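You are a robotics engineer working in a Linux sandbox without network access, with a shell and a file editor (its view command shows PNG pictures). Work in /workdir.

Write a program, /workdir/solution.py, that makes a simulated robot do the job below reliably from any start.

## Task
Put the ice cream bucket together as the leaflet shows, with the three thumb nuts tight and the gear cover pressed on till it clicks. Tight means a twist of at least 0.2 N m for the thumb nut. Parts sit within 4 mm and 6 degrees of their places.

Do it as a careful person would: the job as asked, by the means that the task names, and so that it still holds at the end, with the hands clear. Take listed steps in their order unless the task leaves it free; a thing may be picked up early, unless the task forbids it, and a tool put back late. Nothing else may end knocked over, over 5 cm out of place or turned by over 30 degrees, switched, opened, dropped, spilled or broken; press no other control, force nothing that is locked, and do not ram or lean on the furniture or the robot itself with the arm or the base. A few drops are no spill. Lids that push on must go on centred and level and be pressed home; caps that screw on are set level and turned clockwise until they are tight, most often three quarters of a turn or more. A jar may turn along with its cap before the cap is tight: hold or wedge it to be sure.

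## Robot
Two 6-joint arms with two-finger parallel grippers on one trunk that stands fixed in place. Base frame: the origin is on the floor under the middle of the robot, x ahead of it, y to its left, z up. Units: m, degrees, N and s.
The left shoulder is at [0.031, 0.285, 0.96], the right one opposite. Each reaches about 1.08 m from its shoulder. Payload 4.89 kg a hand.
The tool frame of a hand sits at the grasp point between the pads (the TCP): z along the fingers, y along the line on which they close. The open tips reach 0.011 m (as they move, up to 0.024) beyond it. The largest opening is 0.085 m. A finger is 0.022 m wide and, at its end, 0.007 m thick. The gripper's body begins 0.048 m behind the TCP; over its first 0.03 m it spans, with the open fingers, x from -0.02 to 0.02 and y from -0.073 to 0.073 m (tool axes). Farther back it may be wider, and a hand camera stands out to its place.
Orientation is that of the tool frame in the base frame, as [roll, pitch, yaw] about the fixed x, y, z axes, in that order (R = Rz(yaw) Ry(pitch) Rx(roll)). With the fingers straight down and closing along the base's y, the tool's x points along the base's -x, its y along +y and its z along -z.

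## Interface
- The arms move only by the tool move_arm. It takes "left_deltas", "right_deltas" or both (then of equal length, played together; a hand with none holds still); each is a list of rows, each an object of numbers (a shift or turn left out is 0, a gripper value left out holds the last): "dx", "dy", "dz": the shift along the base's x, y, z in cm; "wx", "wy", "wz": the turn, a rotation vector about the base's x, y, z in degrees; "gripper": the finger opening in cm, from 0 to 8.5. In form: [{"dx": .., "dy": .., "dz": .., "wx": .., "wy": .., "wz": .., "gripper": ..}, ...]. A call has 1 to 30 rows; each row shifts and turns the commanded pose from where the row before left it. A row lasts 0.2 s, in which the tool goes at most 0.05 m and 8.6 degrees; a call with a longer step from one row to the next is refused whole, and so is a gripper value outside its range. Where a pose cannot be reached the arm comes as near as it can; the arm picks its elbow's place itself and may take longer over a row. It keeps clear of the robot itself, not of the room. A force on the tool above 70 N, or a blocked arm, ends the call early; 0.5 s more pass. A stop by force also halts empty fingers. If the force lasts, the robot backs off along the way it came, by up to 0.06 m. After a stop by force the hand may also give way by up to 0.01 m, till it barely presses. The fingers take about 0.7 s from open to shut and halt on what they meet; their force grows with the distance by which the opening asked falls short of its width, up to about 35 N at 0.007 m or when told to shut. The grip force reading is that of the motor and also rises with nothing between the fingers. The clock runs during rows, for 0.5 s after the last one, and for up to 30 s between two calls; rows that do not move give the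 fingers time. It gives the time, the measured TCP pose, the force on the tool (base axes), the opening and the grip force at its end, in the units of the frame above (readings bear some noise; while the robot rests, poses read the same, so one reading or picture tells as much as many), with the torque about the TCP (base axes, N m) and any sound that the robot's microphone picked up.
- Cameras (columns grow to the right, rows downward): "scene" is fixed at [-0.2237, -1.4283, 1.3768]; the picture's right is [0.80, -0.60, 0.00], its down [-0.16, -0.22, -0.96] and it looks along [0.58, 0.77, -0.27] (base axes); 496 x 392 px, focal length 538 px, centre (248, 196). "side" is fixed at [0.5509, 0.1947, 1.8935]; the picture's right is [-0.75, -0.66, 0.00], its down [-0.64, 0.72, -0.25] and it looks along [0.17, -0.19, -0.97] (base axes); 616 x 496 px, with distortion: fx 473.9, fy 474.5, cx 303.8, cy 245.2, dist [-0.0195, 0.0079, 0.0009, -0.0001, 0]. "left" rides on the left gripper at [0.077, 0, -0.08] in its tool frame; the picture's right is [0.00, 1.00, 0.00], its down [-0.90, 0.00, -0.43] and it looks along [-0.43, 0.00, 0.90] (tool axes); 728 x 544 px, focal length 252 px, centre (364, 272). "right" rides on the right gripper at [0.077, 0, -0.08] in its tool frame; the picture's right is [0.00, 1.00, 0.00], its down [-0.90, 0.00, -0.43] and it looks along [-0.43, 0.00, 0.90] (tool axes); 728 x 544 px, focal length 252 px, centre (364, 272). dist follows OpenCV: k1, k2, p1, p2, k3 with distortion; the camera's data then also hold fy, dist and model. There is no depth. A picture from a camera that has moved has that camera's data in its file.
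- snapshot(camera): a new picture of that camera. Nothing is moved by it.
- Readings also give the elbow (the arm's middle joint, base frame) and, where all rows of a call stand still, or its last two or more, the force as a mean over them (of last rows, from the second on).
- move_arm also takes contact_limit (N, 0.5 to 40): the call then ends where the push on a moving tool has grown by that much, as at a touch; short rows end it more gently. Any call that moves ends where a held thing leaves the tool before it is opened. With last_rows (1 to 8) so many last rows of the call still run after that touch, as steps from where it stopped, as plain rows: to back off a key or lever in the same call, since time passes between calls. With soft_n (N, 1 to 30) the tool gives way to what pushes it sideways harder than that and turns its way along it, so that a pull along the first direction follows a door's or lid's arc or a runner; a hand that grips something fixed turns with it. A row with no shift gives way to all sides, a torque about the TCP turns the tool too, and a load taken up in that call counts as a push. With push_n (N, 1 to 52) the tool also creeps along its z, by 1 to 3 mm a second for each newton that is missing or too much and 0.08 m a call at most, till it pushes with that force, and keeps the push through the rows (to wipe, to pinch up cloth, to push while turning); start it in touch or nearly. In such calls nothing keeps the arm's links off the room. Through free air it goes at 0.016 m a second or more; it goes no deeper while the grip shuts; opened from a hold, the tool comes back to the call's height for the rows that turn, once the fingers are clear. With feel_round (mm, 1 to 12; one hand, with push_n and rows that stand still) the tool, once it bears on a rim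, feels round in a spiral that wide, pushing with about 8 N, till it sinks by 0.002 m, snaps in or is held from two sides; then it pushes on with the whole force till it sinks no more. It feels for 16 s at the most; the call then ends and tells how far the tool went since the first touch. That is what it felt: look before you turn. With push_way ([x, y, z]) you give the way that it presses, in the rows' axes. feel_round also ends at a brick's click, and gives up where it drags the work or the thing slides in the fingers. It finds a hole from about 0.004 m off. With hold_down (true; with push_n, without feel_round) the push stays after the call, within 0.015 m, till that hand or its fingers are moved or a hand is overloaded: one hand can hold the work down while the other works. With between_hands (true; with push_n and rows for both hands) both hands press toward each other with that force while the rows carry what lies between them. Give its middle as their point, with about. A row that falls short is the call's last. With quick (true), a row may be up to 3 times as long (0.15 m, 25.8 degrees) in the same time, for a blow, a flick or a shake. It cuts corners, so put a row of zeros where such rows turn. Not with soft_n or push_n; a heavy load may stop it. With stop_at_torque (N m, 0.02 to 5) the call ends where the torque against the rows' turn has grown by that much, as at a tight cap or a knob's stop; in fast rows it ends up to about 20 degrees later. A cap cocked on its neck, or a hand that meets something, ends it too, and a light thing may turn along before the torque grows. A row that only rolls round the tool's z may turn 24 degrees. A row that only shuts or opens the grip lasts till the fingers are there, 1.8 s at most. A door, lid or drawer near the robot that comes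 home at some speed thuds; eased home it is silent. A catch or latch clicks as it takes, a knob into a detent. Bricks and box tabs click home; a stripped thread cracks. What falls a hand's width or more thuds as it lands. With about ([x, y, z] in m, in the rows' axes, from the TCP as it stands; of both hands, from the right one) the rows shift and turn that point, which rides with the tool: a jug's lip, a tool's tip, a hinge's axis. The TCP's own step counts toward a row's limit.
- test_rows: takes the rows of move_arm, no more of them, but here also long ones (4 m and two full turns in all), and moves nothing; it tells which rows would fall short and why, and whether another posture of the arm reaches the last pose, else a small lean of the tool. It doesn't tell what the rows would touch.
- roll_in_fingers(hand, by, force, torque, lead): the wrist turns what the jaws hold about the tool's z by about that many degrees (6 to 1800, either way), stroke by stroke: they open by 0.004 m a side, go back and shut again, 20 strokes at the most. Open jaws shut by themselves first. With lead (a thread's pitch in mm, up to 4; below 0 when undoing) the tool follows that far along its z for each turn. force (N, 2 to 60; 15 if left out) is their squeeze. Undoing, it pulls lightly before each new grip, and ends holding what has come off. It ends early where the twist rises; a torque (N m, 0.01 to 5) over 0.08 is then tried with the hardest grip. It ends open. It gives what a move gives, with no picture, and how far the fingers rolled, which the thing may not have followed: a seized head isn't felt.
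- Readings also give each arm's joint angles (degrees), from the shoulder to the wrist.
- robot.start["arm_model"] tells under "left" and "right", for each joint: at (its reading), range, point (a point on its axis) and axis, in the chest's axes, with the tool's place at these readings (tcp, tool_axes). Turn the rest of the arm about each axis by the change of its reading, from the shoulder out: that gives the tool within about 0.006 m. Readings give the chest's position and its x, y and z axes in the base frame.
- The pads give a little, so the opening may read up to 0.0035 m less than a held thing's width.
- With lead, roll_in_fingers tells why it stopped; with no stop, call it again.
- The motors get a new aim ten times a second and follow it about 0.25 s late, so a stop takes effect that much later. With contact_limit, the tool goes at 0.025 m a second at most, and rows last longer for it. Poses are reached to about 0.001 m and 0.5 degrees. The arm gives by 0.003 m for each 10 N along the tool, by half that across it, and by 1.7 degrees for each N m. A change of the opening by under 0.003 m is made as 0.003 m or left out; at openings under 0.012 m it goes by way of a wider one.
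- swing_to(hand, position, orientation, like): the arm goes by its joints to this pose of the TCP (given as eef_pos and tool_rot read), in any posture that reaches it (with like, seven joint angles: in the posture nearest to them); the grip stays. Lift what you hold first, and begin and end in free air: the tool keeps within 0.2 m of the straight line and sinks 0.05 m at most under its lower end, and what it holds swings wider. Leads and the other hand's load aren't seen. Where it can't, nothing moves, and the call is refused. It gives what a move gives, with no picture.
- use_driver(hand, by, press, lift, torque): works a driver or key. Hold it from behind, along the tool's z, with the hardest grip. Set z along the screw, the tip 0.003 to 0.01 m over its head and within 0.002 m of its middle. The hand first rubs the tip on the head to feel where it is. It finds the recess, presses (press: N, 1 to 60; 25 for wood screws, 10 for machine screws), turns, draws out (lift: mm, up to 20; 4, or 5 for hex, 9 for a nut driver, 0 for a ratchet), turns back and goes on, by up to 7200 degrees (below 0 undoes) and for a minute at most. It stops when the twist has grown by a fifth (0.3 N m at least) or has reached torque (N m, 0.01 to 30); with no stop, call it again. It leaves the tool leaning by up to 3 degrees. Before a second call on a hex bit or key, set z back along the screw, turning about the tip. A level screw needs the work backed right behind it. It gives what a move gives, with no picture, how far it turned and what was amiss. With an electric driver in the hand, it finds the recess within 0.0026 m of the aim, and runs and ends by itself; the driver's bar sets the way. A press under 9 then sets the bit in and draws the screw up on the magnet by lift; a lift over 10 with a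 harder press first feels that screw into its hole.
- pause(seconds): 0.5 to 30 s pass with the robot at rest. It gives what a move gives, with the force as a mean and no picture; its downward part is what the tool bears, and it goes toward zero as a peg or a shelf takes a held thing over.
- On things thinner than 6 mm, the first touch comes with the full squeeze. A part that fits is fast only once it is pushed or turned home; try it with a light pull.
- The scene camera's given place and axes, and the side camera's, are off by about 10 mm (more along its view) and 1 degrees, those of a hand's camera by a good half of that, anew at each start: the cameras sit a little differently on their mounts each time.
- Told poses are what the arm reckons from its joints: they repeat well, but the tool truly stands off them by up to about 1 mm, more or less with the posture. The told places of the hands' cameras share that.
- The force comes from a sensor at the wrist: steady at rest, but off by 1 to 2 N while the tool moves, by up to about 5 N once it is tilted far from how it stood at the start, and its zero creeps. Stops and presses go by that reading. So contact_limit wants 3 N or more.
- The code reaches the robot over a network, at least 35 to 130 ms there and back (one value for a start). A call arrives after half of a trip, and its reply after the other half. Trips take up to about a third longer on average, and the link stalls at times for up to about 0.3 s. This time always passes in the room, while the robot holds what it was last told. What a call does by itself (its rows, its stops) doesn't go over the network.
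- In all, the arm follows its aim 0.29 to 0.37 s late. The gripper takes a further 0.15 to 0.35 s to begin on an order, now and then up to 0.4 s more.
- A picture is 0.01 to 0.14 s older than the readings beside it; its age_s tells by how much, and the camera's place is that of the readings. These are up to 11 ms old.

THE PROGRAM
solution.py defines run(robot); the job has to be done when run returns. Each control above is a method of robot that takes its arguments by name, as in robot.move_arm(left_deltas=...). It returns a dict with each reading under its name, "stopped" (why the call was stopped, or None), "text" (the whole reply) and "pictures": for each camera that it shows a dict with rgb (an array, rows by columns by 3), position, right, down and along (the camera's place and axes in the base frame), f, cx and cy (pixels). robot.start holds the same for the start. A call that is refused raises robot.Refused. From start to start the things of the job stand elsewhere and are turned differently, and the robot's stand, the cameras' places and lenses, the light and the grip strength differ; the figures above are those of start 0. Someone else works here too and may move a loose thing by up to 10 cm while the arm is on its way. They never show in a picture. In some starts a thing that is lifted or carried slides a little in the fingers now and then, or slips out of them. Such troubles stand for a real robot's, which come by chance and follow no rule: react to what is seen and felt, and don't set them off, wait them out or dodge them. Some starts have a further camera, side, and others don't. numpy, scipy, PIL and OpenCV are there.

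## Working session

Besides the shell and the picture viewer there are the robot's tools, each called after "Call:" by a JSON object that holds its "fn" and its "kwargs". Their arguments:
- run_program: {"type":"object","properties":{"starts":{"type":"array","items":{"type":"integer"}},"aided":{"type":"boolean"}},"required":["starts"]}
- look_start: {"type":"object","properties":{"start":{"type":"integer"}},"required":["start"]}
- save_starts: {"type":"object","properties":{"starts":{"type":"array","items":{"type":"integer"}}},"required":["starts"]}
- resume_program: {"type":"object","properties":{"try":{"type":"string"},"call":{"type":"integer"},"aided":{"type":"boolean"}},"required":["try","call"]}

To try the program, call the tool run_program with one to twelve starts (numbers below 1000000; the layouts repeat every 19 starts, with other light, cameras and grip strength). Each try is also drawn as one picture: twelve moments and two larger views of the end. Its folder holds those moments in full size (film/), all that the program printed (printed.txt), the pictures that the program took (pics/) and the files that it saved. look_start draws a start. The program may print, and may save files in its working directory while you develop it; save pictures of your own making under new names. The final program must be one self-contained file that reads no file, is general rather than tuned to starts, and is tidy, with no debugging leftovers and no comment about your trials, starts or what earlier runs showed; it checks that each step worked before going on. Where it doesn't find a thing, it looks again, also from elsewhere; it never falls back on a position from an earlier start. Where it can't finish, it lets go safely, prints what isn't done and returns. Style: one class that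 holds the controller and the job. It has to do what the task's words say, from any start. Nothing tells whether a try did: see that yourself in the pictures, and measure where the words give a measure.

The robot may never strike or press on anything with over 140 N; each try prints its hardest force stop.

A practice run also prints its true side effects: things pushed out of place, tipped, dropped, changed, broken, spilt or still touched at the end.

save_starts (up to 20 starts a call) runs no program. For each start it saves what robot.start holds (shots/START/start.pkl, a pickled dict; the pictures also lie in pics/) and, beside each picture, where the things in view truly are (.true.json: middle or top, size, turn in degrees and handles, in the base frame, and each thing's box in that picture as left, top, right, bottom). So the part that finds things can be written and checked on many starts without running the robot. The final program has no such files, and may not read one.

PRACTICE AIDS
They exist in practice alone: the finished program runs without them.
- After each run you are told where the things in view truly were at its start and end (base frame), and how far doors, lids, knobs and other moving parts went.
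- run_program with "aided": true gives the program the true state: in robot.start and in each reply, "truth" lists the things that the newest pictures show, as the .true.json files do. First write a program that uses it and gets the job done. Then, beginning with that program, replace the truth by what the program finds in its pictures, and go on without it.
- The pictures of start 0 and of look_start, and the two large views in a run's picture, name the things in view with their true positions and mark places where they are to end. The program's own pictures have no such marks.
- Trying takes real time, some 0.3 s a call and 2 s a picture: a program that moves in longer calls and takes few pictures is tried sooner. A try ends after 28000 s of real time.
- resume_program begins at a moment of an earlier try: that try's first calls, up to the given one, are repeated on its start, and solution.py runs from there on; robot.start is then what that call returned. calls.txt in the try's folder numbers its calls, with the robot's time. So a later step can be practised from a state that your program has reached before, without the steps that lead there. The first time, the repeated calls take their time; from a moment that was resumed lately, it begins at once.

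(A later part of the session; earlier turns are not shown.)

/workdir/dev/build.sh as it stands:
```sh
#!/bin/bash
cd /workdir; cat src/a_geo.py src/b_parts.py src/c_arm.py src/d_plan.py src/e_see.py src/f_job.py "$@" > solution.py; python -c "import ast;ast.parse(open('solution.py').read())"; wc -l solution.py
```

```bash
cd /workdir; cat src/d_plan.py; cat dev/debug.py; cat dev/ed.py
```

```text
# ---------------------------------------------------------------- how each part is held, and where it belongs

TABLE = 0.74
CLUTTER_HEIGHT = 0.3
NUT_PITCH, NUT_TORQUE = 1.0, 0.35
ROUND = tuple(range(0, 360, 15))


def hold(width, opening, spots, height, leeway=0):
    """In mm.  spots: poses whose y is a closing line; height: that of the pads over a spot, or by leeway more."""
    return SimpleNamespace(width=width / 1000, opening=opening / 1000, release=min(WIDEST, (width + 14) / 1000),
                           spots=spots, height=height / 1000, leeway=leeway / 1000)


def seating(host, height, gates, yaws=ROUND, proud=0.0, tilt=20):
    """In mm and degrees.  host: the part it is centred on; height: over the bucket's foot; gates: heights over the
    seat at which it is lined up; yaws: its turns on the host; proud: how far over the seat it first rests; tilt:
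    the hand's most."""
    return SimpleNamespace(host=host, height=height / 1000, gates=np.array(gates) / 1000, yaws=yaws,
                           proud=proud / 1000, tilt=tilt)


def on_wall(radius):
    return [pose(yaw=yaw) @ pose((0, side * radius / 1000, 0)) for yaw in ROUND for side in (1, -1)]


CENTRED = [pose(yaw=yaw) for yaw in ROUND]
ON_SHAFT = [pose((x, 0, 0), yaw) for x in (0.078, 0.068, 0.088) for yaw in (0, 180)]
ON_CRANK_ARM = [pose((0.1332, 0, -0.035), yaw) for yaw in (90, 270)]
# On a part that stands upright the height is that of the pads' lowest corner, on a tumbled one that of their middle.
HOLDS = dict(
    bucket=hold(13, 36, on_wall(93), 112),
    can=hold(5, 26, on_wall(46.6), 90, leeway=8),
    dasher=hold(10, 36, CENTRED, 132),
    lid=hold(30, 52, CENTRED, 14.5),
    frame=hold(74, 85, [pose(yaw=yaw) for yaw in (52.5, 232.5, -52.5, 127.5)], 1.5),
    nut=hold(26, 46, CENTRED, 5),
    gear=hold(21, 42, CENTRED, 11),
    crank=hold(8, 30, ON_SHAFT, -9),
    cover=hold(18, 40, CENTRED, 48))
TUMBLED_HOLDS = dict(
    can=hold(5, 26, on_wall(46.6), 102, leeway=6),
    dasher=hold(10, 36, CENTRED, 135),
    lid=hold(30, 52, CENTRED, 27),
    nut=hold(26, 44, CENTRED, 10.5),
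    gear=hold(52, 70, CENTRED, 3.3),
    crank=hold(6, 26, ON_CRANK_ARM + [spot @ pose(roll=roll) for spot in ON_SHAFT for roll in (90, -90)], 0),
    cover=hold(71, 85, CENTRED, 28))
SEATS = dict(
    can=seating('bucket', 15.5, [130, 16]),
    dasher=seating('can', 19.5, [113], yaws=(0, 180)),
    lid=seating('can', 120.5, [66, 12]),
    frame=seating('bucket', 151.5, [35, 26], yaws=(0,)),
    nut=seating('bucket', 163.4, [14], proud=6, tilt=0),
    gear=seating('dasher', 163.5, [24]),
    crank=seating('frame', 187, [19], yaws=(0,), tilt=30),
    cover=seating('frame', 163.5, [40, 9], yaws=(0,), proud=3, tilt=0))
STEPS = [('can', None), ('dasher', None), ('lid', None), ('frame', None), *[('nut', stud) for stud in STUDS],
         ('gear', None), ('crank', None), ('cover', None)]
SURVEY = [(0.60, 0.35, 1.12, 0, 0), (0.84, 0.42, 1.08, 0, 10), (0.84, 0.12, 1.08, -15, 15), (0.72, 0.02, 1.05, -20, 0),
          (0.76, 0.18, 1.03, 80, 0), (0.76, 0.40, 1.03, -90, 10), (0.80, 0.25, 1.05, -150, 0)]
WORK_AREA = ((0.45, -0.8), (1.3, 0.8))


def clears(kind, grip, opening):
    return distance_to(SOLIDS[kind], carry(grip, hand_skin(round(opening * 1000)))).min() > 0.002


def grip_at(how, spot, height, tilt):
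    return raised(spot, height) @ pose(pitch=180 + tilt) @ pose(UP * (0.008 - tip_reach(how.width)))


@lru_cache(maxsize=None)
def upright_grips(kind):
    how, grips = HOLDS[kind], []
    for tilt, spot in product(range(-60, 61, 10), how.spots):
        height = how.height + 0.008 * math.cos(math.radians(tilt)) + 0.011 * abs(math.sin(math.radians(tilt)))
        tried = (grip_at(how, spot, height + extra, tilt) for extra in sorted({0, how.leeway}))
        grips += islice(((grip, abs(tilt)) for grip in tried if clears(kind, grip, how.opening)), 1)
    return grips


def tumbled_grips(thing):
    """Grips that keep the fingers off the table and still get a good bite; the less of it, the dearer."""
    how, grips, tip = TUMBLED_HOLDS[thing.kind], [], tip_reach(TUMBLED_HOLDS[thing.kind].width)
    corners = grid_of((-0.011, 0.011), (-how.opening / 2 - 0.007, how.opening / 2 + 0.007), [tip])
    pads = grid_of(np.arange(-0.01, 0.011, 0.002), (-how.width / 2, how.width / 2), tip - np.arange(0.001, 0.03, 0.002))
    for tilt, spot, extra in product(range(-170, 181, 10), how.spots, sorted({0, how.leeway})):
        tool = thing.pose @ grip_at(how, spot, how.height + extra, tilt)
        if tool[2, 2] < 0.01:
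            grip = inverse(thing.pose) @ raised(tool, max(0, TABLE + 0.003 - carry(tool, corners)[:, 2].min()))
            touching = distance_to(SOLIDS[thing.kind], carry(grip, pads)) < 0.0012
            bite = min(touching[pads[:, 1] > 0].sum(), touching[pads[:, 1] < 0].sum())
            if bite >= 8 and clears(thing.kind, grip, how.opening):
                grips.append((grip, 300 / bite))
    return grips


def tumbled(thing):
    return lean_of(thing.pose) > 35


def ways_to_hold(thing):
    """How a thing is held, and the tool's poses in its frame that keep the open hand off it, with their costs."""
    if tumbled(thing):
        return TUMBLED_HOLDS[thing.kind], tumbled_grips(thing)
    return HOLDS[thing.kind], upright_grips(thing.kind)


def ways_to_set_down(thing, turns):
    """Lists of the poses, about the origin, in which a thing may be set down: first upright, then less and less so."""
    kind = thing.kind
    yield [pose(yaw=yaw_of(thing.pose) + yaw) @ UPRIGHT[kind] for yaw in turns]
    for lean in (40, 90) if lean_of(thing.pose) > 120 else ():
        yield [resting(kind, pose(yaw=yaw, pitch=lean) @ pose(yaw=spin)) for yaw in ROUND[::2] for spin in (0, 180)]
    if tumbled(thing):
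        top_ahead = pose(yaw=-math.degrees(math.atan2(thing.pose[1, 2], thing.pose[0, 2]))) @ thing.pose
        yield [resting(kind, pose(yaw=yaw) @ top_ahead) for yaw in (150, 180, 210)]


def backed(tool, distance):
    return tool @ pose(-distance * UP)


def effort(hand, tool, rise):
    """What it costs the arm to be at a pose and to rise from there (infinite where it can't), and its wrist's roll."""
    low, high = posture(hand, tool), posture(hand, raised(tool, rise))
    if not (low.reached and high.reached and posture(hand, backed(tool, 0.05)).reached):
        return math.inf, 0
    cost = 20 * high.stretch + 400 * max(0, high.stretch - 0.79) + 0.03 * abs(low.angles[5]) + 15 * (1 + tool[2, 2])
    return cost, low.angles[5]


def reaches(hand, point, spare=0.012):
    """Whether a hand gets to a point with its fingers straight down, with some reach to spare."""
    return posture(hand, pose(point) @ DOWN).stretch < FULL_STRETCH - spare


def awkwardness(bucket, spare=0.012):
    """How much of a bucket at this pose is beyond one of the hands; infinite if a stud is beyond both."""
    studs = [sum(reaches(hand, carry(bucket @ pose(yaw=stud), (STUD_CIRCLE / 1000, 0, 0.235)), spare) for hand in HANDS) for stud in STUDS]
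    return 6 - sum(studs) + sum(2 for hand in HANDS if not reaches(hand, bucket[:3, 3] + 0.31 * UP)) if min(studs) else math.inf


def in_the_way(thing, track):
    """Whether the bucket would come near a thing along a track, or stand too close to it at the end."""
    skin = skin_now(thing)[::4]
    distances = np.linalg.norm(skin[:, None, :2] - track[:, :2], axis=2)
    needed = np.minimum(np.where(skin[:, 2] > TABLE + 0.12, 0.145, 0.125), distances[:, 0] - 0.002)
    close = np.linalg.norm(middle_of(thing)[:2] - track[[0, -1], :2], axis=1)
    return bool((distances.min(1) < needed).any() or close[1] < min(0.16, close[0] - 0.002))


def skin_now(thing):
    return carry(thing.pose, SKINS[thing.kind])


def middle_of(thing):
    return carry(thing.pose, np.mean(BOUNDS[thing.kind], axis=0))


# ---- development only
import pickle, time as _time, traceback
NAMES={'ice cream bucket':'bucket','cream can':'can','dasher':'dasher','can lid':'lid','gear frame':'frame','crown gear':'gear','bucket crank':'crank','gear cover':'cover','thumb nut':'nut','crank rest':'rest'}
MID={'bucket':(-0.013,0,0.0875),'can':(0,0,0.0575),'dasher':(0,0,0.0825),'lid':(0,0,0.0145),'frame':(-0.0045,0,0.023),'gear':(0,0,0.011),'cover':(0,0,0.033),'nut':(0,0,0.0085),'rest':(0,0,0.052),'crank':(0.1025,0,-0.0325)}
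np.set_printoptions(precision=1,suppress=True,linewidth=250)
class Spy:
    def __init__(s,robot,owner): s._r=robot;s._o=owner;s.n=0;s.start=robot.start;s.Refused=robot.Refused;s.truth=None
    def __getattr__(s,k):
        f=getattr(s._r,k)
        def g(**a):
            s.n+=1
            r=f(**a)
            if r.get('truth'): s.truth=r['truth']
            return r
        return g
class Debug(Assembler):
    def __init__(s,robot):
        s.logf=open('log.txt','w');s.depth=0;s.views=[]
        Assembler.__init__(s,Spy(robot,s))
    def log(s,*a): print(f'{s.robot.n:4d} {s.now["time"]:6.1f} cpu{_time.process_time():4.0f}',' '*s.depth+' '.join(map(str,a)),file=s.logf,flush=True)
    def err(s,t):
        tr=s.robot.truth
        if isinstance(tr,dict): tr=tr.get('things')
        c=[x for x in tr or [] if NAMES.get(x['name'])==t.kind]
        if not c: return ''
        m=carry(t.pose,MID[t.kind]);x=min(c,key=lambda x:np.linalg.norm(m-x['centre']))
        y=f" dyaw {wrap(yaw_of(t.pose)-x['yaw'],TURNED.get(t.kind,360)):.1f}" if t.kind in TURNED or t.kind=='cover' else ''
        return f"{t.kind} err {1000*(m-x['centre'])}{y} lean {lean_of(t.pose):.1f}/{x['tilt']}"
    def call(s,control,**a):
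        try: r=Assembler.call(s,control,**a)
        finally:
            h=s.hand;n=len(a.get(h+'_deltas',[]))
            s.log(control,h[0],n,{k:v for k,v in a.items() if not k.endswith('deltas')} or '',1000*s.tool()[:3,3],f'gap {1000*s.gap():.1f} F',np.array(s.now[h+'_contact_force']),s.now.get('stopped') or '',*[l for l in s.now.get('text','').splitlines() if l.startswith(('heard','note','felt')) or 'short' in l])
        return r
    def view(s):
        v=Assembler.view(s);s.log('view',s.robot.n,'settled',1000*(v.tool-s.tool())[:3,3]);v.n=s.robot.n;s.views.append((v.n,v.hand,v.tool,v.gap,v.focal,v.centre,s.robot.truth,[(t.kind,t.pose.copy()) for t in s.things],s.load and s.load.thing.kind));return v
    def fit_load(s,view):
        b=s.load.pose.copy()
        try: Assembler.fit_load(s,view)
        finally:
            d=difference(s.load.pose,b);s.log('LOAD %.2f/%d'%agreement([view],s.load.thing,s.things),'moved',1000*d[:3],np.degrees(d[3:]),s.err(s.load.thing))
    def fit_assembly(s,view):
        b=s.built[0].pose.copy()
        try: Assembler.fit_assembly(s,view)
        finally:
            d=difference(s.built[0].pose,b);s.log('ASM',' '.join('%s %.2f/%d'%(t.kind[:3],*agreement([view],t,s.things)) for t in s.built),'moved',1000*d[:3],np.degrees(d[3:]),s.err(s.built[0]))
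    def check(s,view,thing,needed):
        b=thing.pose.copy()
        try: Assembler.check(s,view,thing,needed)
        finally:
            if needed or not np.allclose(b,thing.pose): s.log('CHECK %.2f/%d'%agreement([view],thing,s.things),needed,'moved',1000*difference(thing.pose,b)[:3],s.err(thing))
    def take_stock(s):
        Assembler.take_stock(s)
        for t in s.things: s.log('FOUND',t.kind,1000*t.pose[:3,3],round(yaw_of(t.pose)),s.err(t))
        for h in HANDS:
            d=difference(s.lenses[h].mount,s.lenses[h].told);s.log('MOUNT',h,1000*d[:3],np.degrees(d[3:]))
    def dump(s,name):
        try:
            pickle.dump(s.views,open('views.pkl','wb'))
            pickle.dump(dict(n=s.robot.n,lenses=s.lenses,hand=s.hand,table=s.table,things=[(t.kind,t.pose) for t in s.things],built=[s.things.index(t) for t in s.built]),open(name+'.pkl','wb'))
        except Exception as e: s.log('dump failed',e)
    def install(s,kind,stud):
        s.dump('state%d'%len(s.built));Assembler.install(s,kind,stud)
    def confirm(s,thing,stud):
        try: Assembler.confirm(s,thing,stud)
        finally:
            d=difference(thing.pose,s.seat_of(thing.kind,stud));s.log('SITS',1000*d[:3],np.degrees(d[3:]),s.err(thing))
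def _trace(name):
    f=getattr(Debug,name)
    def g(s,*a,**k):
        s.log('>',name,*[x.kind if hasattr(x,'kind') else f'{x.thing.kind} {x.hand} tilt {180-lean_of(x.thing.pose@x.grip):.0f} cost {x.cost:.0f}' if hasattr(x,'thing') else x for x in a if not callable(x) and not isinstance(x,(list,np.ndarray))]);s.depth+=1
        try: return f(s,*a,**k)
        except (Mishap,Impasse) as e:
            if not getattr(e,'told',0): s.log('!!',type(e).__name__,e);e.told=1
            raise
        finally: s.depth-=1
    setattr(Debug,name,g)
for _n in 'take_stock bring_bucket_near pull_bucket shift_aside take lift set_down let_go insert line_up sink tighten press_home confirm find_again find_slot free_hand put_away search_near fit park'.split(): _trace(_n)
_print=print
def print(*a,**k):
    if k or not str(a[0]).endswith(' fitted') or 'not' in str(a[0]): _print(*a,**k)
def run(robot):
    d=Debug(robot)
    try: d.work()
    except Exception: _print(traceback.format_exc()[-900:])
    d.dump('end');_print('built',len(d.built),'t',round(d.now['time']),'cpu',round(_time.process_time()),'calls',d.robot.n)
def sub(f,a,b):
    s=open(f).read();assert s.count(a)>=1,(f,a);open(f,'w').write(s.replace(a,b))
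def between(f,a,b,new):
    s=open(f).read();i=s.index(a);j=s.index(b,i);open(f,'w').write(s[:i]+new+s[j:])
A_,B_,C_,D,E_,F=['/workdir/src/'+n+'.py' for n in 'a_geo b_parts c_arm d_plan e_see f_job'.split()]
```

```bash
cd /workdir; cat src/e_see.py
```

```text
# ---------------------------------------------------------------- pictures

MIX = np.array([[0.35, 0.35, 0.35], [1, -1, 0], [0.3, 0.3, -0.6]], np.float32)


def told_camera(picture):
    camera = pose(picture['position'])
    camera[:3, :3] = Rotation.from_matrix(np.c_[picture['right'], picture['down'], picture['along']]).as_matrix()
    return camera


def make_view(picture, hand, gap, lens):
    """A hand camera's picture with the tool's pose; lens holds the camera's told and measured mount."""
    rgb = np.asarray(picture['rgb'], np.uint8)
    image = cv2.GaussianBlur(rgb.astype(np.float32) @ MIX.T, (0, 0), 0.6)
    return SimpleNamespace(hand=hand, tool=told_camera(picture) @ inverse(lens.told), gap=gap, lens=lens, rgb=rgb,
                           focal=picture['f'], centre=np.array([picture['cx'], picture['cy']]) - 0.5, clear=None,
                           image=image * np.float32(110 / np.percentile(image[::4, ::4, 0], 65)))


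def camera_of(view):
    return view.tool @ view.lens.mount


def pixels(view, seen):
    """Where points given in the camera's frame show in the picture."""
    return seen[..., :2] / np.maximum(seen[..., 2:], 0.005) * view.focal + view.centre


def clear_of_hand(view):
    """A mask of the picture without its border and the hand's own fingers."""
    if view.clear is None:
        view.clear = np.zeros(view.rgb.shape[:2], np.uint8)
        view.clear[4:-4, 4:-4] = 1
        for solid in finger_solids(view.gap):
            seen = carry(inverse(view.lens.mount), skin_of([solid], 0.012))
            hull = cv2.convexHull(np.round(pixels(view, seen[seen[:, 2] > 0.01])).astype(np.int32))
            cv2.fillConvexPoly(view.clear, hull, 0)
        view.clear = cv2.erode(view.clear, np.ones((5, 5), np.uint8))
    return view.clear


def read_at(image, uv):
    """The image's values at the nearest pixels; the border stands for all that lies outside."""
    at = np.clip(uv + 0.5, 0, [image.shape[1] - 1, image.shape[0] - 1]).astype(int)
    return image[at[..., 1], at[..., 0]]


@lru_cache(maxsize=None)
def sharp_edges(kind, spacing):
    edges = np.concatenate([edges_of(solid, spacing) for solid in SOLIDS[kind]])
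    return edges[distance_to(SOLIDS[kind], edges[:, 0] + 0.0004 * edges[:, 2]) > 0.00012]


def outline(view, kind, place, others=()):
    """Rows of (point, tangent), in a part's own frame, of the edges that the view shows of it."""
    camera = camera_of(view)
    eye = carry(inverse(place), camera[:3, 3])
    distance = np.linalg.norm(eye - np.mean(BOUNDS[kind], axis=0))
    spacing = 0.0015 if distance < 0.13 else 0.003 if distance < 0.28 else 0.005
    flanks = np.concatenate([edges_of(solid, spacing, eye) for solid in SOLIDS[kind]])
    flanks = flanks[distance_to(SOLIDS[kind], flanks[:, 0] + 0.0004 * flanks[:, 2]) > 0.00012]
    edges = np.concatenate([sharp_edges(kind, spacing), flanks])
    if kind != 'pads':
        edges = edges[read_at(clear_of_hand(view), pixels(view, carry(inverse(camera) @ place, edges[:, 0]))) > 0]
    edges = edges[first_hit(SOLIDS[kind], eye, edges[:, 0] + 0.0004 * edges[:, 2] - eye)[0] > 1]
    for other in others:
        eye = carry(inverse(other.pose), camera[:3, 3])
        rays = carry(inverse(other.pose) @ place, edges[:, 0] + 0.0004 * edges[:, 2]) - eye
        if (first_hit([HULLS[other.kind]], eye, rays)[0] < 1).any() or distance_to([HULLS[other.kind]], eye[None])[0] < 0:
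            edges = edges[first_hit(SOLIDS[other.kind], eye, rays)[0] > 0.995]
    return edges[:, :2]


def in_picture(view, edges, placing):
    """The edges' points in the camera's frame, their pixels and their normals in the picture."""
    seen = carry(placing, edges[:, 0])
    uv = pixels(view, seen)
    along = unit(pixels(view, carry(placing, edges[:, 0] + 1e-4 * edges[:, 1])) - uv)
    return seen, uv, along[:, ::-1] * (1, -1)


def nearest_edge(view, uv, normals, width):
    """For each pixel, how far along its normal the likeliest edge within the width lies, and its strength."""
    steps = np.arange(-width - 1, width + 1.01, 0.5)
    lines = []
    for side in (-0.7, 0.7):
        at = ((uv + side * normals[:, ::-1] * (1, -1))[:, None] + steps[:, None] * normals[:, None]).astype(np.float32)
        lines.append(cv2.remap(view.image, at[..., 0], at[..., 1], cv2.INTER_CUBIC, borderMode=cv2.BORDER_REPLICATE))
    middle = (lines[0] + lines[1]) / 2
    across = np.linalg.norm(middle[:, 2:] - middle[:, :-2], axis=2)
    along = np.linalg.norm(lines[0] - lines[1], axis=2)[:, 2:-2] / 1.4
    peak, steps = across[:, 1:-1], steps[2:-2]
    merit = peak / (peak + 12) * np.exp(-(steps / width) ** 2)
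    merit *= (peak >= across[:, :-2]) & (peak > across[:, 2:]) & (peak > 1.4 * along)
    row, best = np.arange(len(uv)), merit.argmax(1)
    before, top, after = (across[row, best + k] for k in range(3))
    return steps[best] + 0.25 * (before - after) / np.minimum(before - 2 * top + after, -1e-6), top * (merit.max(1) > 0)


def pulls(view, edges, place, width):
    """How the picture's edges pull on a part's pose and on the camera's mount: slopes, offsets and weights."""
    camera = camera_of(view)
    seen, uv, normals = in_picture(view, edges, inverse(camera) @ place)
    offsets, strength = nearest_edge(view, uv, normals, width)
    weights = (strength > 3) * strength / (strength + 10) / (1 + (offsets / (0.35 * width)) ** 2) ** 2
    slope = np.c_[normals, -(normals * seen[:, :2]).sum(1) / seen[:, 2]] * view.focal / seen[:, 2:]
    points, slope = carry(camera, seen), slope @ camera[:3, :3].T
    on_part = np.c_[slope, np.cross(points - place[:3, 3], slope)]
    on_mount = -np.c_[slope @ view.tool[:3, :3], np.cross(points - camera[:3, 3], slope) @ view.tool[:3, :3]]
    return SimpleNamespace(on_part=on_part, on_mount=on_mount, offsets=offsets, weights=weights,
                           met=(strength > 5) & (abs(offsets) < 0.9))


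def edge_tensor(image):
    """The direction (as a doubled angle) of the edge at each pixel, scaled by how sure an edge it is."""
    gx, gy = (cv2.Sobel(image, -1, k, 1 - k, scale=1 / 8) for k in (1, 0))
    a, b = (cv2.transform(product, np.ones((1, 3))) for product in (gx * gx - gy * gy, 2 * gx * gy))
    square = cv2.magnitude(a, b) + 4
    share = 1 / (square + 5 * cv2.sqrt(square))
    return cv2.merge([a * share, b * share])


def edge_support(view, tensor, edges, placings):
    """For each placing of a part in the camera's frame, how well the picture's edges bear its outline out."""
    normals = in_picture(view, edges, placings[len(placings) // 2])[2]
    doubled = np.c_[normals[:, 0] ** 2 - normals[:, 1] ** 2, 2 * normals[:, 0] * normals[:, 1]]
    uv = pixels(view, edges[:, 0] @ placings[:, :3, :3].transpose(0, 2, 1) + placings[:, None, :3, 3])
    return (read_at(tensor, uv) * doubled).sum(2).mean(1)


def find_pads(views):
    """Shifts a camera's mount till the open pads show where the pictures have them."""
    lens, edges = views[0].lens, outline(views[0], 'pads', views[0].tool)[::3]
    tensor = cv2.GaussianBlur(sum(edge_tensor(view.image) for view in views), (0, 0), 1.0)
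    for span, step in ((np.array([0.021, 0.018, 0.03]), 0.001), (np.full(3, 0.002), 0.0004)):
        shifts = grid_of(*[np.arange(-half, half + 1e-6, step) for half in span])
        support = []
        for some in np.array_split(shifts, 1 + len(shifts) // 4000):
            placings = np.tile(inverse(lens.mount), (len(some), 1, 1))
            placings[:, :3, 3] -= some @ lens.mount[:3, :3]
            support.append(edge_support(views[0], tensor, edges, placings))
        lens.mount = pose(shifts[np.concatenate(support).argmax()]) @ lens.mount


# ---------------------------------------------------------------- fitting models to pictures

SIGHT = 0.52


class Thing:
    def __init__(self, kind, place):
        self.kind, self.pose = kind, place


def body(things, shift, twist, axes=np.eye(3)):
    """Things that move as one in a fit, with how far they may be expected to: mm and degrees, along the axes."""
    weights = np.zeros((6, 6))
    for first, slack in ((0, np.ones(3) * shift / 1000), (3, np.radians(np.ones(3) * twist))):
        weights[first:first + 3, first:first + 3] = axes @ np.diag(slack ** -2.0) @ axes.T
    return SimpleNamespace(things=things, weights=weights, before=things[0].pose.copy())


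def standing(thing, shift=10):
    """The body of a thing that stands on the table."""
    if thing.kind == 'crank' or tumbled(thing):
        return body([thing], (shift, shift, 1.5), (3, 3, 10))
    return body([thing], (shift, shift, 0.1), (0.05, 0.05, 10 if thing.kind in TURNED else 0.01))


def sightings(views, thing, scene):
    """The views that show a thing from near enough, each with its outline there."""
    others = [other for other in scene if other is not thing]
    middle, found = carry(thing.pose, np.mean(BOUNDS[thing.kind], axis=0)), []
    for view in views:
        seen = carry(inverse(camera_of(view)), middle)
        if seen[2] > 0.02 and np.linalg.norm(seen) < SIGHT:
            edges = outline(view, thing.kind, thing.pose, others)
            if len(edges) >= 8:
                found.append((view, edges))
    return found


def adjust(views, bodies, scene, widths, lenses=()):
    """Moves the bodies, and the mounts of the lenses, till the models' edges lie on the pictures' edges."""
    size = 6 * (len(bodies) + len(lenses))
    lens_at = {id(lens): 6 * (len(bodies) + k) for k, lens in enumerate(lenses)}
    terms = [(6 * k, group, thing, view, edges) for k, group in enumerate(bodies) for thing in group.things
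             for view, edges in sightings(views, thing, scene)]
    terms += [(None, None, Thing('pads', view.tool), view, outline(view, 'pads', view.tool))
              for view in views if lenses and view.gap > WIDEST - 0.0005]
    for width in widths:
        normal, right = np.zeros((size, size)), np.zeros(size)
        for first, group, thing, view, edges in terms:
            pull, slopes = pulls(view, edges, thing.pose, width), np.zeros((len(edges), size))
            if group:
                lever = thing.pose[:3, 3] - group.things[0].pose[:3, 3]
                slopes[:, first:first + 6] = pull.on_part
                slopes[:, first + 3:first + 6] += np.cross(lever, pull.on_part[:, :3])
            if id(view.lens) in lens_at:
                slopes[:, lens_at[id(view.lens)]:][:, :6] = pull.on_mount
            normal += slopes.T * pull.weights @ slopes
            right += slopes.T * pull.weights @ pull.offsets
        priors = [(group.weights, difference(group.before, group.things[0].pose)) for group in bodies]
        priors += [(np.diag(np.repeat([0.01, 0.005], 3) ** -2), difference(lens.told, lens.mount)) for lens in lenses]
        for k, (weights, way_back) in enumerate(priors):
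            normal[6 * k:6 * k + 6, 6 * k:6 * k + 6] += weights
            right[6 * k:6 * k + 6] += weights @ way_back
        steps = np.linalg.solve(normal, right).reshape(-1, 6)
        for group, step in zip(bodies, steps):
            motion = nudged(group.things[0].pose, step) @ inverse(group.things[0].pose)
            for thing in group.things:
                thing.pose = motion @ thing.pose
        for lens, step in zip(lenses, steps[len(bodies):]):
            lens.mount = nudged(lens.mount, step)


def agreement(views, thing, scene):
    """The share of a thing's outline that the pictures show an edge for, and how many points were tried."""
    met = [pulls(view, edges, thing.pose, 2).met for view, edges in sightings(views, thing, scene)]
    count = sum(map(len, met))
    return sum(map(np.sum, met)) / (count + 5), count


def refit(views, thing, scene, shift, twist, axes=np.eye(3)):
    """Fits a thing that is about where it was thought to be; gives its agreement."""
    group = body([thing], shift, twist, axes)
    for widths in ((5, 4, 3), (2, 2)):
        adjust(views, [group], scene, widths)
    return agreement(views, thing, scene)


def hunt(views, thing, scene, shift, twist, axes, pivot):
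    """The best fit of a thing that may have shifted and turned about the pivot by that much, with its agreement."""
    seen = sightings(views, thing, scene)
    tensors = [cv2.GaussianBlur(edge_tensor(view.image), (0, 0), 2.0) for view, _ in seen]
    span = np.r_[np.ones(3) * shift / 1000, np.radians(np.ones(3) * twist)]
    chance = np.random.default_rng(0)
    steps = chance.uniform(-1, 1, (4000, 6)) * span
    for narrowing in (0.2, 0.08, 0):
        places = np.tile(pose(-pivot) @ thing.pose, (len(steps), 1, 1))
        places[:, :3] = Rotation.from_rotvec(steps[:, 3:] @ axes.T).as_matrix() @ places[:, :3]
        places[:, :3, 3] += pivot + steps[:, :3] @ axes.T
        support = sum((edge_support(view, tensor, edges[::1 + len(edges) // 120], inverse(camera_of(view)) @ places)
                       for (view, edges), tensor in zip(seen, tensors)), np.zeros(len(places)))
        steps = np.repeat(steps[np.argsort(-support)[:40]], 50, axis=0) + chance.normal(size=(2000, 6)) * span * narrowing
    found = Thing(thing.kind, places[support.argmax()])
    others = [other for other in scene if other is not thing]
    share = refit(views, found, others, np.array(shift) / 3, np.array(twist) / 3, axes)[0]
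    return found.pose, share


def slot_of(views, cover, scene):
    """The yaw, in the cover's own frame, at which its red wall has a gap; None if the views show none."""
    angles, heights = np.meshgrid(np.radians(np.arange(360)), np.arange(0.004, 0.03, 0.002))
    normals = np.stack([np.cos(angles), np.sin(angles), 0 * angles], -1).reshape(-1, 3)
    points = 0.034 * normals + np.outer(heights.ravel(), UP)
    redness, weight = np.zeros((2, 360))
    for view in views:
        eye = camera_of(view)[:3, 3]
        rays = carry(inverse(cover.pose), eye) - points
        uv = pixels(view, carry(inverse(camera_of(view)) @ cover.pose, points))
        facing = (unit(rays * (1, 1, 0)) * normals).sum(1)
        shown = np.maximum(facing - 0.35, 0) * read_at(clear_of_hand(view), uv) / np.linalg.norm(rays, axis=1) ** 2
        for other in (other for other in scene if other is not cover):
            origin = carry(inverse(other.pose), eye)
            shown *= first_hit(SOLIDS[other.kind], origin, carry(inverse(other.pose) @ cover.pose, points) - origin)[0] > 1
        at = uv.astype(np.float32)[None]
        red, green, _ = cv2.remap(view.rgb, at[..., 0], at[..., 1], cv2.INTER_LINEAR)[0].T.astype(float)
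        redness += (shown * np.clip((red - green) / (red + green + 20), 0, 0.2) / 0.2).reshape(-1, 360).sum(0)
        weight += shown.reshape(-1, 360).sum(0)
    around = (np.arange(360)[:, None] + np.arange(-26, 27)) % 360
    profile, known = (redness / (weight + 1e-9))[around], (weight[around] > 5).all(1)
    contrast = known * (np.minimum(profile[:, :8].mean(1), profile[:, -8:].mean(1)) - profile[:, 14:-14].mean(1))
    best = contrast.argmax()
    if contrast[best] < 0.45:
        return None
    gap = np.clip(1.5 - 2 * profile[best] / np.percentile(profile[best], 85), 0, 1)
    return best + gap @ np.arange(-26, 27) / gap.sum()


# ---------------------------------------------------------------- finding things on the table

CELL = 0.0025
LAYER = 0.004
TURNED = dict(bucket=360, frame=360, dasher=180, rest=360, crank=360)
LOOKALIKE_YAWS = dict(bucket=(105, -105, 150, -150), rest=(180,))


def new_sweep(views, low, high):
    """An area, to be mapped from above at any height."""
    size = tuple(int(n) for n in np.ceil((np.array(high) - low) / CELL))
    return SimpleNamespace(views=views, corner=np.array(low, float), size=size, layers={})


def from_above(sweep, view, image, height, spread=1.6):
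    """The image as a map of a level plane (rows along y), and how well the view shows each cell."""
    camera = inverse(camera_of(view))
    lens = np.array([[view.focal, 0, view.centre[0]], [0, view.focal, view.centre[1]], [0, 0, 1]])
    matrix = lens @ np.c_[camera[:3, :2] * CELL, carry(camera, (*sweep.corner, height))]
    mapped, clear = (cv2.warpPerspective(source, matrix, sweep.size, flags=cv2.INTER_LINEAR | cv2.WARP_INVERSE_MAP)
                     for source in (image, clear_of_hand(view)))
    eye = camera_of(view)[:3, 3]
    x, y = (np.arange(count, dtype=np.float32) for count in sweep.size)
    ahead = np.float32(matrix[2, 0]) * x + (np.float32(matrix[2, 1]) * y + np.float32(matrix[2, 2]))[:, None] > 0.02
    far = (x * CELL + np.float32(sweep.corner[0] - eye[0])) ** 2 + (y[:, None] * CELL + np.float32(sweep.corner[1] - eye[1])) ** 2
    steep = np.clip(1.4 - far / np.float32(spread * (eye[2] - height) ** 2 + 1e-6), 0, 1)
    return mapped, steep * (cv2.erode(clear, np.ones((3, 3), np.uint8)) & ahead)


def layer_of(sweep, level):
    """The edges that the views agree on at one height over the table."""
    if level not in sweep.layers:
        total, weight = np.zeros((*sweep.size[::-1], 2), np.float32), np.float32(0.4)
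        for view in sweep.views:
            mapped, shown = from_above(sweep, view, view.image, TABLE + level * LAYER)
            total += edge_tensor(mapped) * shown[..., None]
            weight = weight + shown
        sweep.layers[level] = cv2.split(cv2.GaussianBlur(total / weight[..., None], (0, 0), 0.6))
    return sweep.layers[level]


def top_edges(kind, lying):
    """Rows of (point, tangent) of the edges that a part shows from above."""
    eye = carry(inverse(lying), 3 * UP)
    spacing = max(0.002, np.linalg.norm(np.subtract(*BOUNDS[kind])[:2]) / 35)
    edges = np.concatenate([edges_of(solid, spacing, where) for solid in SOLIDS[kind] for where in (None, eye)])
    outer = edges[:, 0] + 0.0004 * edges[:, 2]
    edges = edges[(distance_to(SOLIDS[kind], outer) > 0.00012) & (first_hit(SOLIDS[kind], eye, outer - eye)[0] > 1)]
    edges = edges @ lying[:3, :3].T + np.outer((1, 0, 0), lying[:3, 3])
    edges = edges[(abs(edges[:, 1, 2]) < 0.7) & (edges[:, 2, 2] > -0.3)]
    return edges[::1 + len(edges) // 150, :2]


def likely_places(sweep, kind, lying, count, about_yaw):
    """The poses at which a part's top edges best fit the mapped ones, the best one first."""
    edges = top_edges(kind, lying)
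    reach = np.hypot(*edges[:, 0, :2].T).max()
    span = 360 if 5 < lean_of(lying) < 175 else TURNED.get(kind, 1)
    yaws = np.arange(0, span, min(15, math.degrees(0.0055 / reach)))
    yaws = [yaw for yaw in yaws if about_yaw is None or abs(wrap(yaw - about_yaw)) < 45]
    layers = [layer_of(sweep, round(z / LAYER)) for z in edges[:, 0, 2]]
    (wide, high), rim = sweep.size, int(reach / CELL) + 2
    best, best_yaw = np.zeros((high, wide), np.float32), np.zeros((high, wide))
    for yaw in yaws:
        score = np.zeros((high + 2 * rim, wide + 2 * rim), np.float32)
        points, tangents = edges.transpose(1, 0, 2) @ turn(UP, yaw).T
        doubled = 2 * np.arctan2(tangents[:, 1], tangents[:, 0]) + np.pi
        for (x, y), angle, (a, b) in zip(rim - np.round(points[:, :2] / CELL).astype(int), doubled, layers):
            score[y:y + high, x:x + wide] += cv2.addWeighted(a, math.cos(angle), b, math.sin(angle), 0)
        score = score[rim:-rim, rim:-rim] / len(edges)
        best_yaw[score > best] = yaw
        best = np.maximum(best, score)
    places = []
    for _ in range(count):
        y, x = np.unravel_index(best.argmax(), best.shape)
        places.append(pose((*(sweep.corner + CELL * np.array([x, y])), TABLE), best_yaw[y, x]) @ lying)
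        cv2.circle(best, (int(x), int(y)), 6, 0, -1)
    return places


def overlap(thing, other):
    depths = distance_to(SOLIDS[other.kind], carry(inverse(other.pose) @ thing.pose, SKINS[thing.kind]))
    return depths.min() < -0.003 or np.median(depths) < 0.004


def search(sweep, kind, scene, count=1, least=0.45, about_yaw=None, any_way_up=False):
    """Up to so many things of a kind that the sweep's pictures show apart from the scene's things."""
    rated = []
    for lying in [UPRIGHT[kind]] + [CRANK_ON_REST] * (kind == 'crank') + LYING.get(kind, []) * any_way_up:
        tried = [Thing(kind, place) for place in likely_places(sweep, kind, lying, count + 10, about_yaw)]
        if about_yaw is None:
            tried[1:1] = [Thing(kind, tried[0].pose @ pose(yaw=yaw)) for yaw in LOOKALIKE_YAWS.get(kind, ())]
        for thing in islice((thing for thing in tried if not any(overlap(thing, other) for other in scene)), count + 4):
            adjust(sweep.views, [standing(thing)], scene, (8, 6, 4, 3, 2, 2) if kind == 'can' or tumbled(thing) else (4, 3, 2, 2))
            share = agreement(sweep.views, thing, scene)[0]
            lugs = [Thing('lug', thing.pose @ pose(yaw=stud)) for stud in STUDS if kind == 'bucket']
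            if share > least * (0.9 if kind in ('crank', 'rest') else 1):
                rated.append((share + sum(agreement(sweep.views, lug, scene)[0] for lug in lugs), thing))
    found = []
    for _, thing in sorted(rated, key=lambda r: -r[0]):
        if not any(overlap(thing, other) for other in found):
            found.append(thing)
    return found[:count]


def footprints(area, clouds):
    """A map that has 1 within the hull of each cloud of points, seen from above."""
    covered = np.zeros(area.size[::-1], np.uint8)
    for points in clouds:
        if len(points):
            cv2.fillConvexPoly(covered, cv2.convexHull(np.round((points[:, :2] - area.corner) / CELL).astype(np.int32)), 1)
    return covered


def distances_from(covered):
    return CELL * cv2.distanceTransform(1 - covered, cv2.DIST_L2, 5)


def on_map(area, values, points):
    return read_at(values, (np.asarray(points)[..., :2] - area.corner) / CELL)


def map_table(sweep, scene):
    """Maps of the distance to the table's edge, and to whatever else than the scene's things stands on it."""
    feet = footprints(sweep, [skin_now(thing) for thing in scene])
    between = footprints(sweep, [np.array([thing.pose[:3, 3] for thing in scene])]) > cv2.dilate(feet, np.ones((25, 25)))
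    bare, shown = np.zeros((2, *feet.shape))
    for hand in HANDS:
        maps = [from_above(sweep, view, cv2.blur(np.log(view.rgb + np.float32(8)), (3, 3)), TABLE, 6)
                for view in sweep.views if view.hand == hand]
        maps = [(logs[..., ::2] - logs[..., 1:2], weight > 0) for logs, weight in maps]
        hues = np.concatenate([hue[seen & between] for hue, seen in maps])
        usual = max(hues[::len(hues) // 100], key=lambda hue: (abs(hues[::20] - hue).max(1) < 0.05).sum())
        bare += sum(seen & (np.linalg.norm(hue - usual, axis=2) < 0.12) for hue, seen in maps)
        shown += sum(seen for _, seen in maps)
    mostly = cv2.morphologyEx((bare > 0.5 * shown).astype(np.uint8), cv2.MORPH_OPEN, np.ones((5, 5)))
    border = max(cv2.findContours(mostly, cv2.RETR_EXTERNAL, cv2.CHAIN_APPROX_SIMPLE)[0], key=cv2.contourArea)
    top = footprints(sweep, [cv2.boxPoints(cv2.minAreaRect(border)) * CELL + sweep.corner])
    clutter = cv2.morphologyEx(top & (bare == 0) & (feet == 0), cv2.MORPH_OPEN, np.ones((13, 13)))
    return SimpleNamespace(corner=sweep.corner, size=sweep.size, inside=distances_from(1 - top), apart=distances_from(clutter))
```

```bash
cd /workdir; dev/build.sh dev/debug.py; cat dev/fake.py | head -70; cat /tmp/smoke/s.py; cat dev/lg.sh
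```

```text
1806 solution.py
# planner-only dry run: a kinematic stand-in for the robot, true poses as the scene
import os,sys
exec(open('/workdir/dev/lib.py').read());exec(compile(open('/workdir/src/f_job.py').read(),'/workdir/src/f_job.py','exec'))
import re
def layout(s):
    th=true_things(s)
    if not any(t.kind=='rest' for t in th):
        c=[t for t in th if t.kind=='crank']
        if c and c[0].raw['tilt']<5: th.append(Thing('rest',c[0].pose@pose((0.0713,0,-0.0942))))
    raw={t['name']:t for f in glob.glob(f'/workdir/shots/{s%19}/pics/*.true.json') for t in json.load(open(f))['things']}
    return th,raw
class Dry(Assembler):
    def __init__(self,s,table):
        self.things,raw=layout(s);self.table=table;self.built=[t for t in self.things if t.kind=='bucket'];self.hand='right';self.load=None;self.sounds=[]
        self.T={'left':pose((0.45,0.5,1.08))@DOWN,'right':pose((0.6,-0.3,1.08))@DOWN};self.G={'left':0.085,'right':0.085};self.rows=0;self.log=[]
    def tool(self,hand=None): return self.T[hand or self.hand]
    def gap(self): return self.G[self.hand]
    def take_stock(self): pass
    def follow(self,path,gap=None,**o):
        if gap is not None: self.G[self.hand]=gap
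        self.rows+=len(path)+4
        for p in path:
            if not posture(self.hand,p).reached: self.log.append('UNREACH');break
        self.T[self.hand]=path[-1]
        if self.load: self.relocate(self.load.thing,self.tool()@self.load.pose)
        return True
    def take(self,plan):
        self.w=plan.how.width;self.log.append(f'{plan.thing.kind}:{plan.hand[0]}{180-lean_of(plan.thing.pose@plan.grip):.0f}/{plan.cost:.0f}');Assembler.take(self,plan)
    def grip(self,gap): self.G[self.hand]=gap or self.w
    def call(self,c,**a):
        if a.get('push_n',0)>20: self.sounds.append('snap')
        return 'torque'
    def view(self): return None
    def look(self,t=None): pass
    def check(self,*a): pass
    def find_again(self,t): list(islice(self.views_round(middle_of(t),0.11),2))
    def find_slot(self,c):
        self.use(min(HANDS, key=lambda hand: posture(hand, raised(c.pose, 0.2) @ DOWN).stretch));self.log.append('(%d views)'%len(list(self.views_round(c.pose[:3,3],0.19))));return True
    def confirm(self,t,stud,proud=0):
        assert len(list(islice(self.views_round(t.pose[:3,3],0.1),2)))==2;t.pose=t.pose.copy();t.pose[2,3]=self.seat_of(t.kind,stud)[2,3]
    def set_down(self,p): self.log.append('>(%.2f %.2f)'%tuple(p[:2,3]));Assembler.set_down(self,p)
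    def pull_bucket(self,sh): Assembler.pull_bucket(self,sh);self.log.append('pull(%.2f %.2f)->(%.2f %.2f)'%(*sh[:2],*self.built[0].pose[:2,3]))
def table_for(s):
    th,raw=layout(s);corner=np.array(WORK_AREA[0]);size=(340,640)
    def fill(P): return cv2.fillConvexPoly(np.zeros(size[::-1],np.uint8),cv2.convexHull(np.round((P[:,:2]-corner)/CELL).astype(np.int32)),1)
    return raw
if __name__=='__main__' and sys.argv[0].endswith('fake.py'):
    if not os.path.exists('/tmp/tables.pkl'):
        p,V,L=pickle.load(open('/tmp/ba2.pkl','rb'));del V
        pickle.dump({s:map_table(new_sweep(survey_views(s,L[s]),*WORK_AREA),true_things(s)) for s in STARTS},open('/tmp/tables.pkl','wb'))
    TB=pickle.load(open('/tmp/tables.pkl','rb'));_p=print
    for s in map(int,sys.argv[1:]):
        D=Dry(s,TB[s]);t0=time.time();print=lambda *a:D.log.append('['+' '.join(map(str,a))+']') if 'fitted'not in str(a[0])[-7:] else None
        D.work();_p(s,f'{time.time()-t0:.0f}s rows {D.rows}',' '.join(D.log),flush=True)
import pickle,glob,json,cv2,os,numpy as np
src=open('/workdir/solution.py').read();G={'__name__':'solution_x'};exec(compile(src,'solution.py','exec'),G)
st=pickle.load(open('/workdir/shots/12/start.pkl','rb'))
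files=sorted((f for f in glob.glob('/workdir/runs/015_start12/pics/*.json') if 'true' not in f and '/000_' not in f),key=lambda f:int(os.path.basename(f).split('_')[0]))
class R:
    start=st
    class Refused(Exception): pass
    def move_arm(s,**k): return dict(text='',stopped=None)
    def snapshot(s,camera):
        f=files.pop(0);p=json.load(open(f));p['rgb']=cv2.imread(f[:-4]+'png')[...,::-1].copy();assert camera in f;return dict(pictures={camera:p})
d=G['Debug'](R());d.travel=lambda *a,**k:None
d.take_stock();d.dump('end');print(open('log.txt').read()[-1500:]);print(os.listdir('.'))
#!/bin/bash
# lg.sh run from to : compact log
awk -v a=$2 -v b=$3 '$1>=a && $1<=b' runs/$1/log.txt | sed 's/ *[0-9.]* cpu *[0-9]* */ /; s/; the commanded pose is now the measured one//; s/  */ /g' | grep -v " view [0-9]" | cut -c1-${W:-170}
```

```bash
cd /workdir; cat dev/lib.py; cat dev/fake2.py; cat dev/t6.py
```

```text
import os,sys,glob,pickle,json,time
os.environ.setdefault('OPENBLAS_NUM_THREADS','1')
for f in sorted(glob.glob('/workdir/src/[a-e]_*.py')): exec(compile(open(f).read(),f,'exec'))
np.set_printoptions(precision=2,suppress=True,linewidth=200)
NAMES={'ice cream bucket':'bucket','cream can':'can','dasher':'dasher','can lid':'lid','gear frame':'frame','crown gear':'gear','bucket crank':'crank','gear cover':'cover','thumb nut':'nut','crank rest':'rest'}
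MID={'bucket':(-0.013,0,0.0875),'can':(0,0,0.0575),'dasher':(0,0,0.0825),'lid':(0,0,0.0145),'frame':(-0.0045,0,0.023),'gear':(0,0,0.011),'cover':(0,0,0.033),'nut':(0,0,0.0085),'rest':(0,0,0.052),'crank':(0.1025,0,-0.0325)}
def true_pose(t):
    n=NAMES[t['name']]
    T=pose(t['centre'],t['yaw'],-t['tilt'] if n=='crank' else 0)@pose(-np.array(MID[n]))
    if n!='crank' and t['foot_top_z'][0]==0.74: T[2,3]=0.74
    r=Thing(n,T);r.raw=t;return r
def true_things(s):
    seen={}
    for f in glob.glob(f'/workdir/shots/{s%19}/pics/*.true.json'):
        for t in json.load(open(f))['things']:
            if t['name'] in NAMES: seen[(t['name'],tuple(t['centre']))]=t
    return [true_pose(t) for k,t in sorted(seen.items())]
def tool_of(now,hand):
    r,p,y=now[hand+'_tool_rot'];return pose(now[hand+'_eef_pos'],y,p,r)
def new_lens(D,hand):
    told=inverse(tool_of(D['last'],hand))@told_camera(D['pic']);return SimpleNamespace(told=told,mount=told.copy())
def load_view(f,lenses,hand=None):
    D=pickle.load(open(f,'rb'))
    hand=min(HANDS,key=lambda h:np.linalg.norm(np.array(D['last'][h+'_eef_pos'])-D['pic']['position']))
    if hand not in lenses: lenses[hand]=new_lens(D,hand)
    v=make_view(D['pic'],hand,D['last'][hand+'_finger_gap'],lenses[hand]);v.file=f;v.truth=D['truth'];return v
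def survey_views(s,lenses): return [load_view(f,lenses) for f in sorted(glob.glob(f'/workdir/runs/011_start{s}/[lr]0?.pkl'))]
STARTS=(20,22,23,24,25,26,27,28,29,33)
def draw(view,kind,place,others=(),size=440,pad=8):
    E=outline(view,kind,place,others);uv=in_picture(view,E,inverse(camera_of(view))@place)[1]
    if not len(E): return np.zeros((size,size,3),np.uint8)
    met=pulls(view,E,place,2).met
    lo,hi=uv.min(0),uv.max(0);m=(lo+hi)/2;half=max((hi-lo).max()/2+pad,20);k=size/2/half
    A=np.array([[k,0,size/2-k*m[0]],[0,k,size/2-k*m[1]]]);im=cv2.warpAffine(view.rgb[...,::-1].copy(),A,(size,size),flags=cv2.INTER_CUBIC)
    im=(255*(im/255.)**0.8).astype(np.uint8)
    for p,ok in zip(uv@A[:,:2].T+A[:,2],met):
        x,y=int(p[0]+.5),int(p[1]+.5)
        if 1<=x<size-1 and 1<=y<size-1: im[y-1:y+1,x-1:x+1]=(255,255,0) if ok else (255,0,255)
    return im
def tile(ims,cols,out='/workdir/pics/m.png'):
    H=max(i.shape[0] for i in ims);W=max(i.shape[1] for i in ims);rows=(len(ims)+cols-1)//cols
    M=np.zeros((rows*H,cols*W,3),np.uint8)
    for i,im in enumerate(ims): M[i//cols*H:i//cols*H+im.shape[0],i%cols*W:i%cols*W+im.shape[1]]=im
    cv2.imwrite(out,M)
def run_views(d):
    """views of a debug run by call number, each with the scene as it was thought to be before the look"""
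    S=pickle.load(open(f'{d}/end.pkl','rb'));V=pickle.load(open(f'{d}/views.pkl','rb'))
    files=sorted((f for f in glob.glob(f'{d}/pics/*.json') if 'true' not in f and '/000_' not in f),key=lambda f:int(os.path.basename(f).split('_')[0]))[-len(V):]
    return {n:(fn[:-5]+'.png',h,T,g,f,c,tr,th,ld,S['lenses'][h]) for fn,(n,h,T,g,f,c,tr,th,ld) in zip(files,V)}
def get_view(R,n):
    fn,h,T,g,f,c,tr,th,ld,lens=R[n];rgb=cv2.imread(fn)[...,::-1].copy()
    image=cv2.GaussianBlur(rgb.astype(np.float32)@MIX.T,(0,0),0.6)
    v=SimpleNamespace(hand=h,tool=T,gap=g,lens=lens,rgb=rgb,focal=f,centre=c,clear=None,image=image*np.float32(110/np.percentile(image[::4,::4,0],65)),file=fn,truth=tr)
    return v,[Thing(k,p.copy()) for k,p in th]
def pick(th,kind,near=None):
    c=[t for t in th if t.kind==kind];t=c[0] if near is None else min(c,key=lambda t:np.linalg.norm(t.pose[:2,3]-near))
    return t,[o for o in th if o is not t]

def pic_files(d): return sorted((f for f in glob.glob(f'{d}/pics/*.json') if 'true' not in f and '/000_' not in f),key=lambda f:int(os.path.basename(f).split('_')[0]))
def picture_of(f):
    p=json.load(open(f));p['rgb']=cv2.imread(f[:-4]+'png')[...,::-1].copy();return p
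def told_mounts():
    st=pickle.load(open('/workdir/shots/0/start.pkl','rb'));out={}
    for h in HANDS:
        told=inverse(tool_of(st,h))@told_camera(st['pictures'][h]);out[h]=SimpleNamespace(told=told,mount=told.copy())
    return out
def replay_views(d,first=0,count=14,lenses=None):
    lenses=lenses or told_mounts();V=[]
    for f in pic_files(d)[first:first+count]:
        h='left' if f.endswith('left.json') else 'right';v=make_view(picture_of(f),h,0.085,lenses[h]);v.file=f;V.append(v)
    return V,lenses
import sys;ARGS=sys.argv[1:];sys.argv=['x'];exec(open('/workdir/dev/fake.py').read())
from multiprocessing import Pool
TB=pickle.load(open('/tmp/tables.pkl','rb'));_p=print
class Dry2(Dry):
    def set_down(self,p):
        t=self.load.thing;Dry.set_down(self,p);l=lean_of(t.pose);self.log.append('L%.0f'%l);m=middle_of(t)
        if 35<l<50: t.pose=pose((*m[:2],TABLE))@UPRIGHT[t.kind]
        elif t.kind=='gear' and 80<l<100: t.pose=pose((*m[:2],TABLE),np.degrees(np.arctan2(t.pose[1,2],t.pose[0,2])))@LYING['gear'][1]
    def install(self,kind,stud):
        if kind!=self.kind:
            t=self.loose(kind)[0];t.pose=self.seat_of(kind,stud);self.built.append(t);return
        if kind=='nut' and stud!=STUDS[2]:
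            t=self.loose(kind)[-1];t.pose=self.seat_of(kind,stud);self.built.append(t);return
        t=min(self.loose(kind), key=lambda thing: np.linalg.norm((thing.pose - self.seat_of(kind,stud))[:3, 3]));m=middle_of(t);g=np.random.default_rng(self.seed)
        while True:
            k=g.integers(len(LYING[kind]));t.pose=pose((*(m[:2]+g.uniform(-.09,.09,2)-(0.03,0)),TABLE),g.uniform(0,360))@LYING[kind][k]
            if on_map(self.table,self.table.inside,middle_of(t))>0.02 and on_map(self.table,self.table.apart,skin_now(t)).min()>0.01 and all(distance_to(SOLIDS[o.kind],carry(inverse(o.pose)@t.pose,SKINS[kind])).min()>0 and not overlap(t,o) for o in self.things if o is not t): break
        self.log=['L%.0f@(%.2f %.2f) top %.0f |'%(lean_of(t.pose),*middle_of(t)[:2],np.degrees(np.arctan2(t.pose[1,2],t.pose[0,2])))];self.t0=time.time()
        Dry.install(self,kind,stud);raise StopIteration
def one(a):
    global print
    kind,seed=a;s=STARTS[seed%10];D=Dry2(s,TB[s]);D.kind=kind;D.seed=seed;print=lambda *a:D.log.append('['+' '.join(map(str,a))[:45]+']') if 'fitted'not in str(a[0])[-7:] else None
    try: D.work();ok='FAIL'
    except StopIteration: ok='ok'
    return f'{kind} {seed} {ok} {time.time()-D.t0:.0f}s '+' '.join(D.log)[:330]
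if __name__=='__main__':
    lo,hi=map(int,ARGS[:2])
    with Pool(2) as p:
        for r in p.imap(one,[(k,i) for k in ARGS[2:] for i in range(lo,hi)]): _p(r,flush=True)
exec(open('/workdir/dev/lib.py').read())
from multiprocessing import Pool
def err(t,th):
    c=min((x for x in th if x.kind==t.kind),key=lambda x:np.linalg.norm(middle_of(x)-middle_of(t)),default=None)
    if c is None: return -1,0
    return 1000*np.linalg.norm(middle_of(c)-middle_of(t)),(wrap(yaw_of(t.pose)-yaw_of(c.pose),TURNED[t.kind]) if t.kind in TURNED else 0)
def one(d):
    s=int(d.split('start')[1]);t0=time.process_time();out=[]
    if '011_' in d: L={};V=survey_views(s,L)
    else: V,L=replay_views(d)
    th=true_things(s);lenses=[L[h] for h in HANDS]
    for h in HANDS: find_pads([v for v in V if v.hand==h])
    adjust(V,[],[],(3,2,2),lenses)
    sweep=new_sweep(V,*WORK_AREA);marks=[]
    for kind in ('bucket','frame','can','lid','cover','gear'): marks+=search(sweep,kind,marks,least=0)
    out.append(f'{d} marks '+' '.join('%s %.2f/%.0f/%.0f'%(t.kind[:3],agreement(V,t,marks)[0],*err(t,th)) for t in marks))
    for _ in range(2): adjust(V,[standing(t) for t in marks],marks,(6,5,4,3,2,2),lenses)
    out.append('     after '+' '.join('%s %.2f/%.0f/%.0f'%(t.kind[:3],agreement(V,t,marks)[0],*err(t,th)) for t in marks)+' cpu %.0f'%(time.process_time()-t0))
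    sweep=new_sweep(V,*WORK_AREA);things=[]
    for kind,n in dict(bucket=1, frame=1, rest=1, can=1, lid=1, cover=1, dasher=1, gear=1, nut=3, crank=1).items(): things+=search(sweep,kind,things,n)
    adjust(V,[standing(t,3) for t in things],things,(3,2,2,1.5),lenses)
    out.append(f'     {len(things)} '+' '.join('%s %.2f/%.1f/%.0f'%(t.kind[:3],agreement(V,t,things)[0],*err(t,th)) for t in things)+' cpu %.0f'%(time.process_time()-t0))
    return '\n'.join(out)
if __name__=='__main__':
    cv2.setNumThreads(1)
    with Pool(int(os.environ.get('J',4))) as p:
        for r in p.imap(one,sys.argv[1:]): print(r,flush=True)
```

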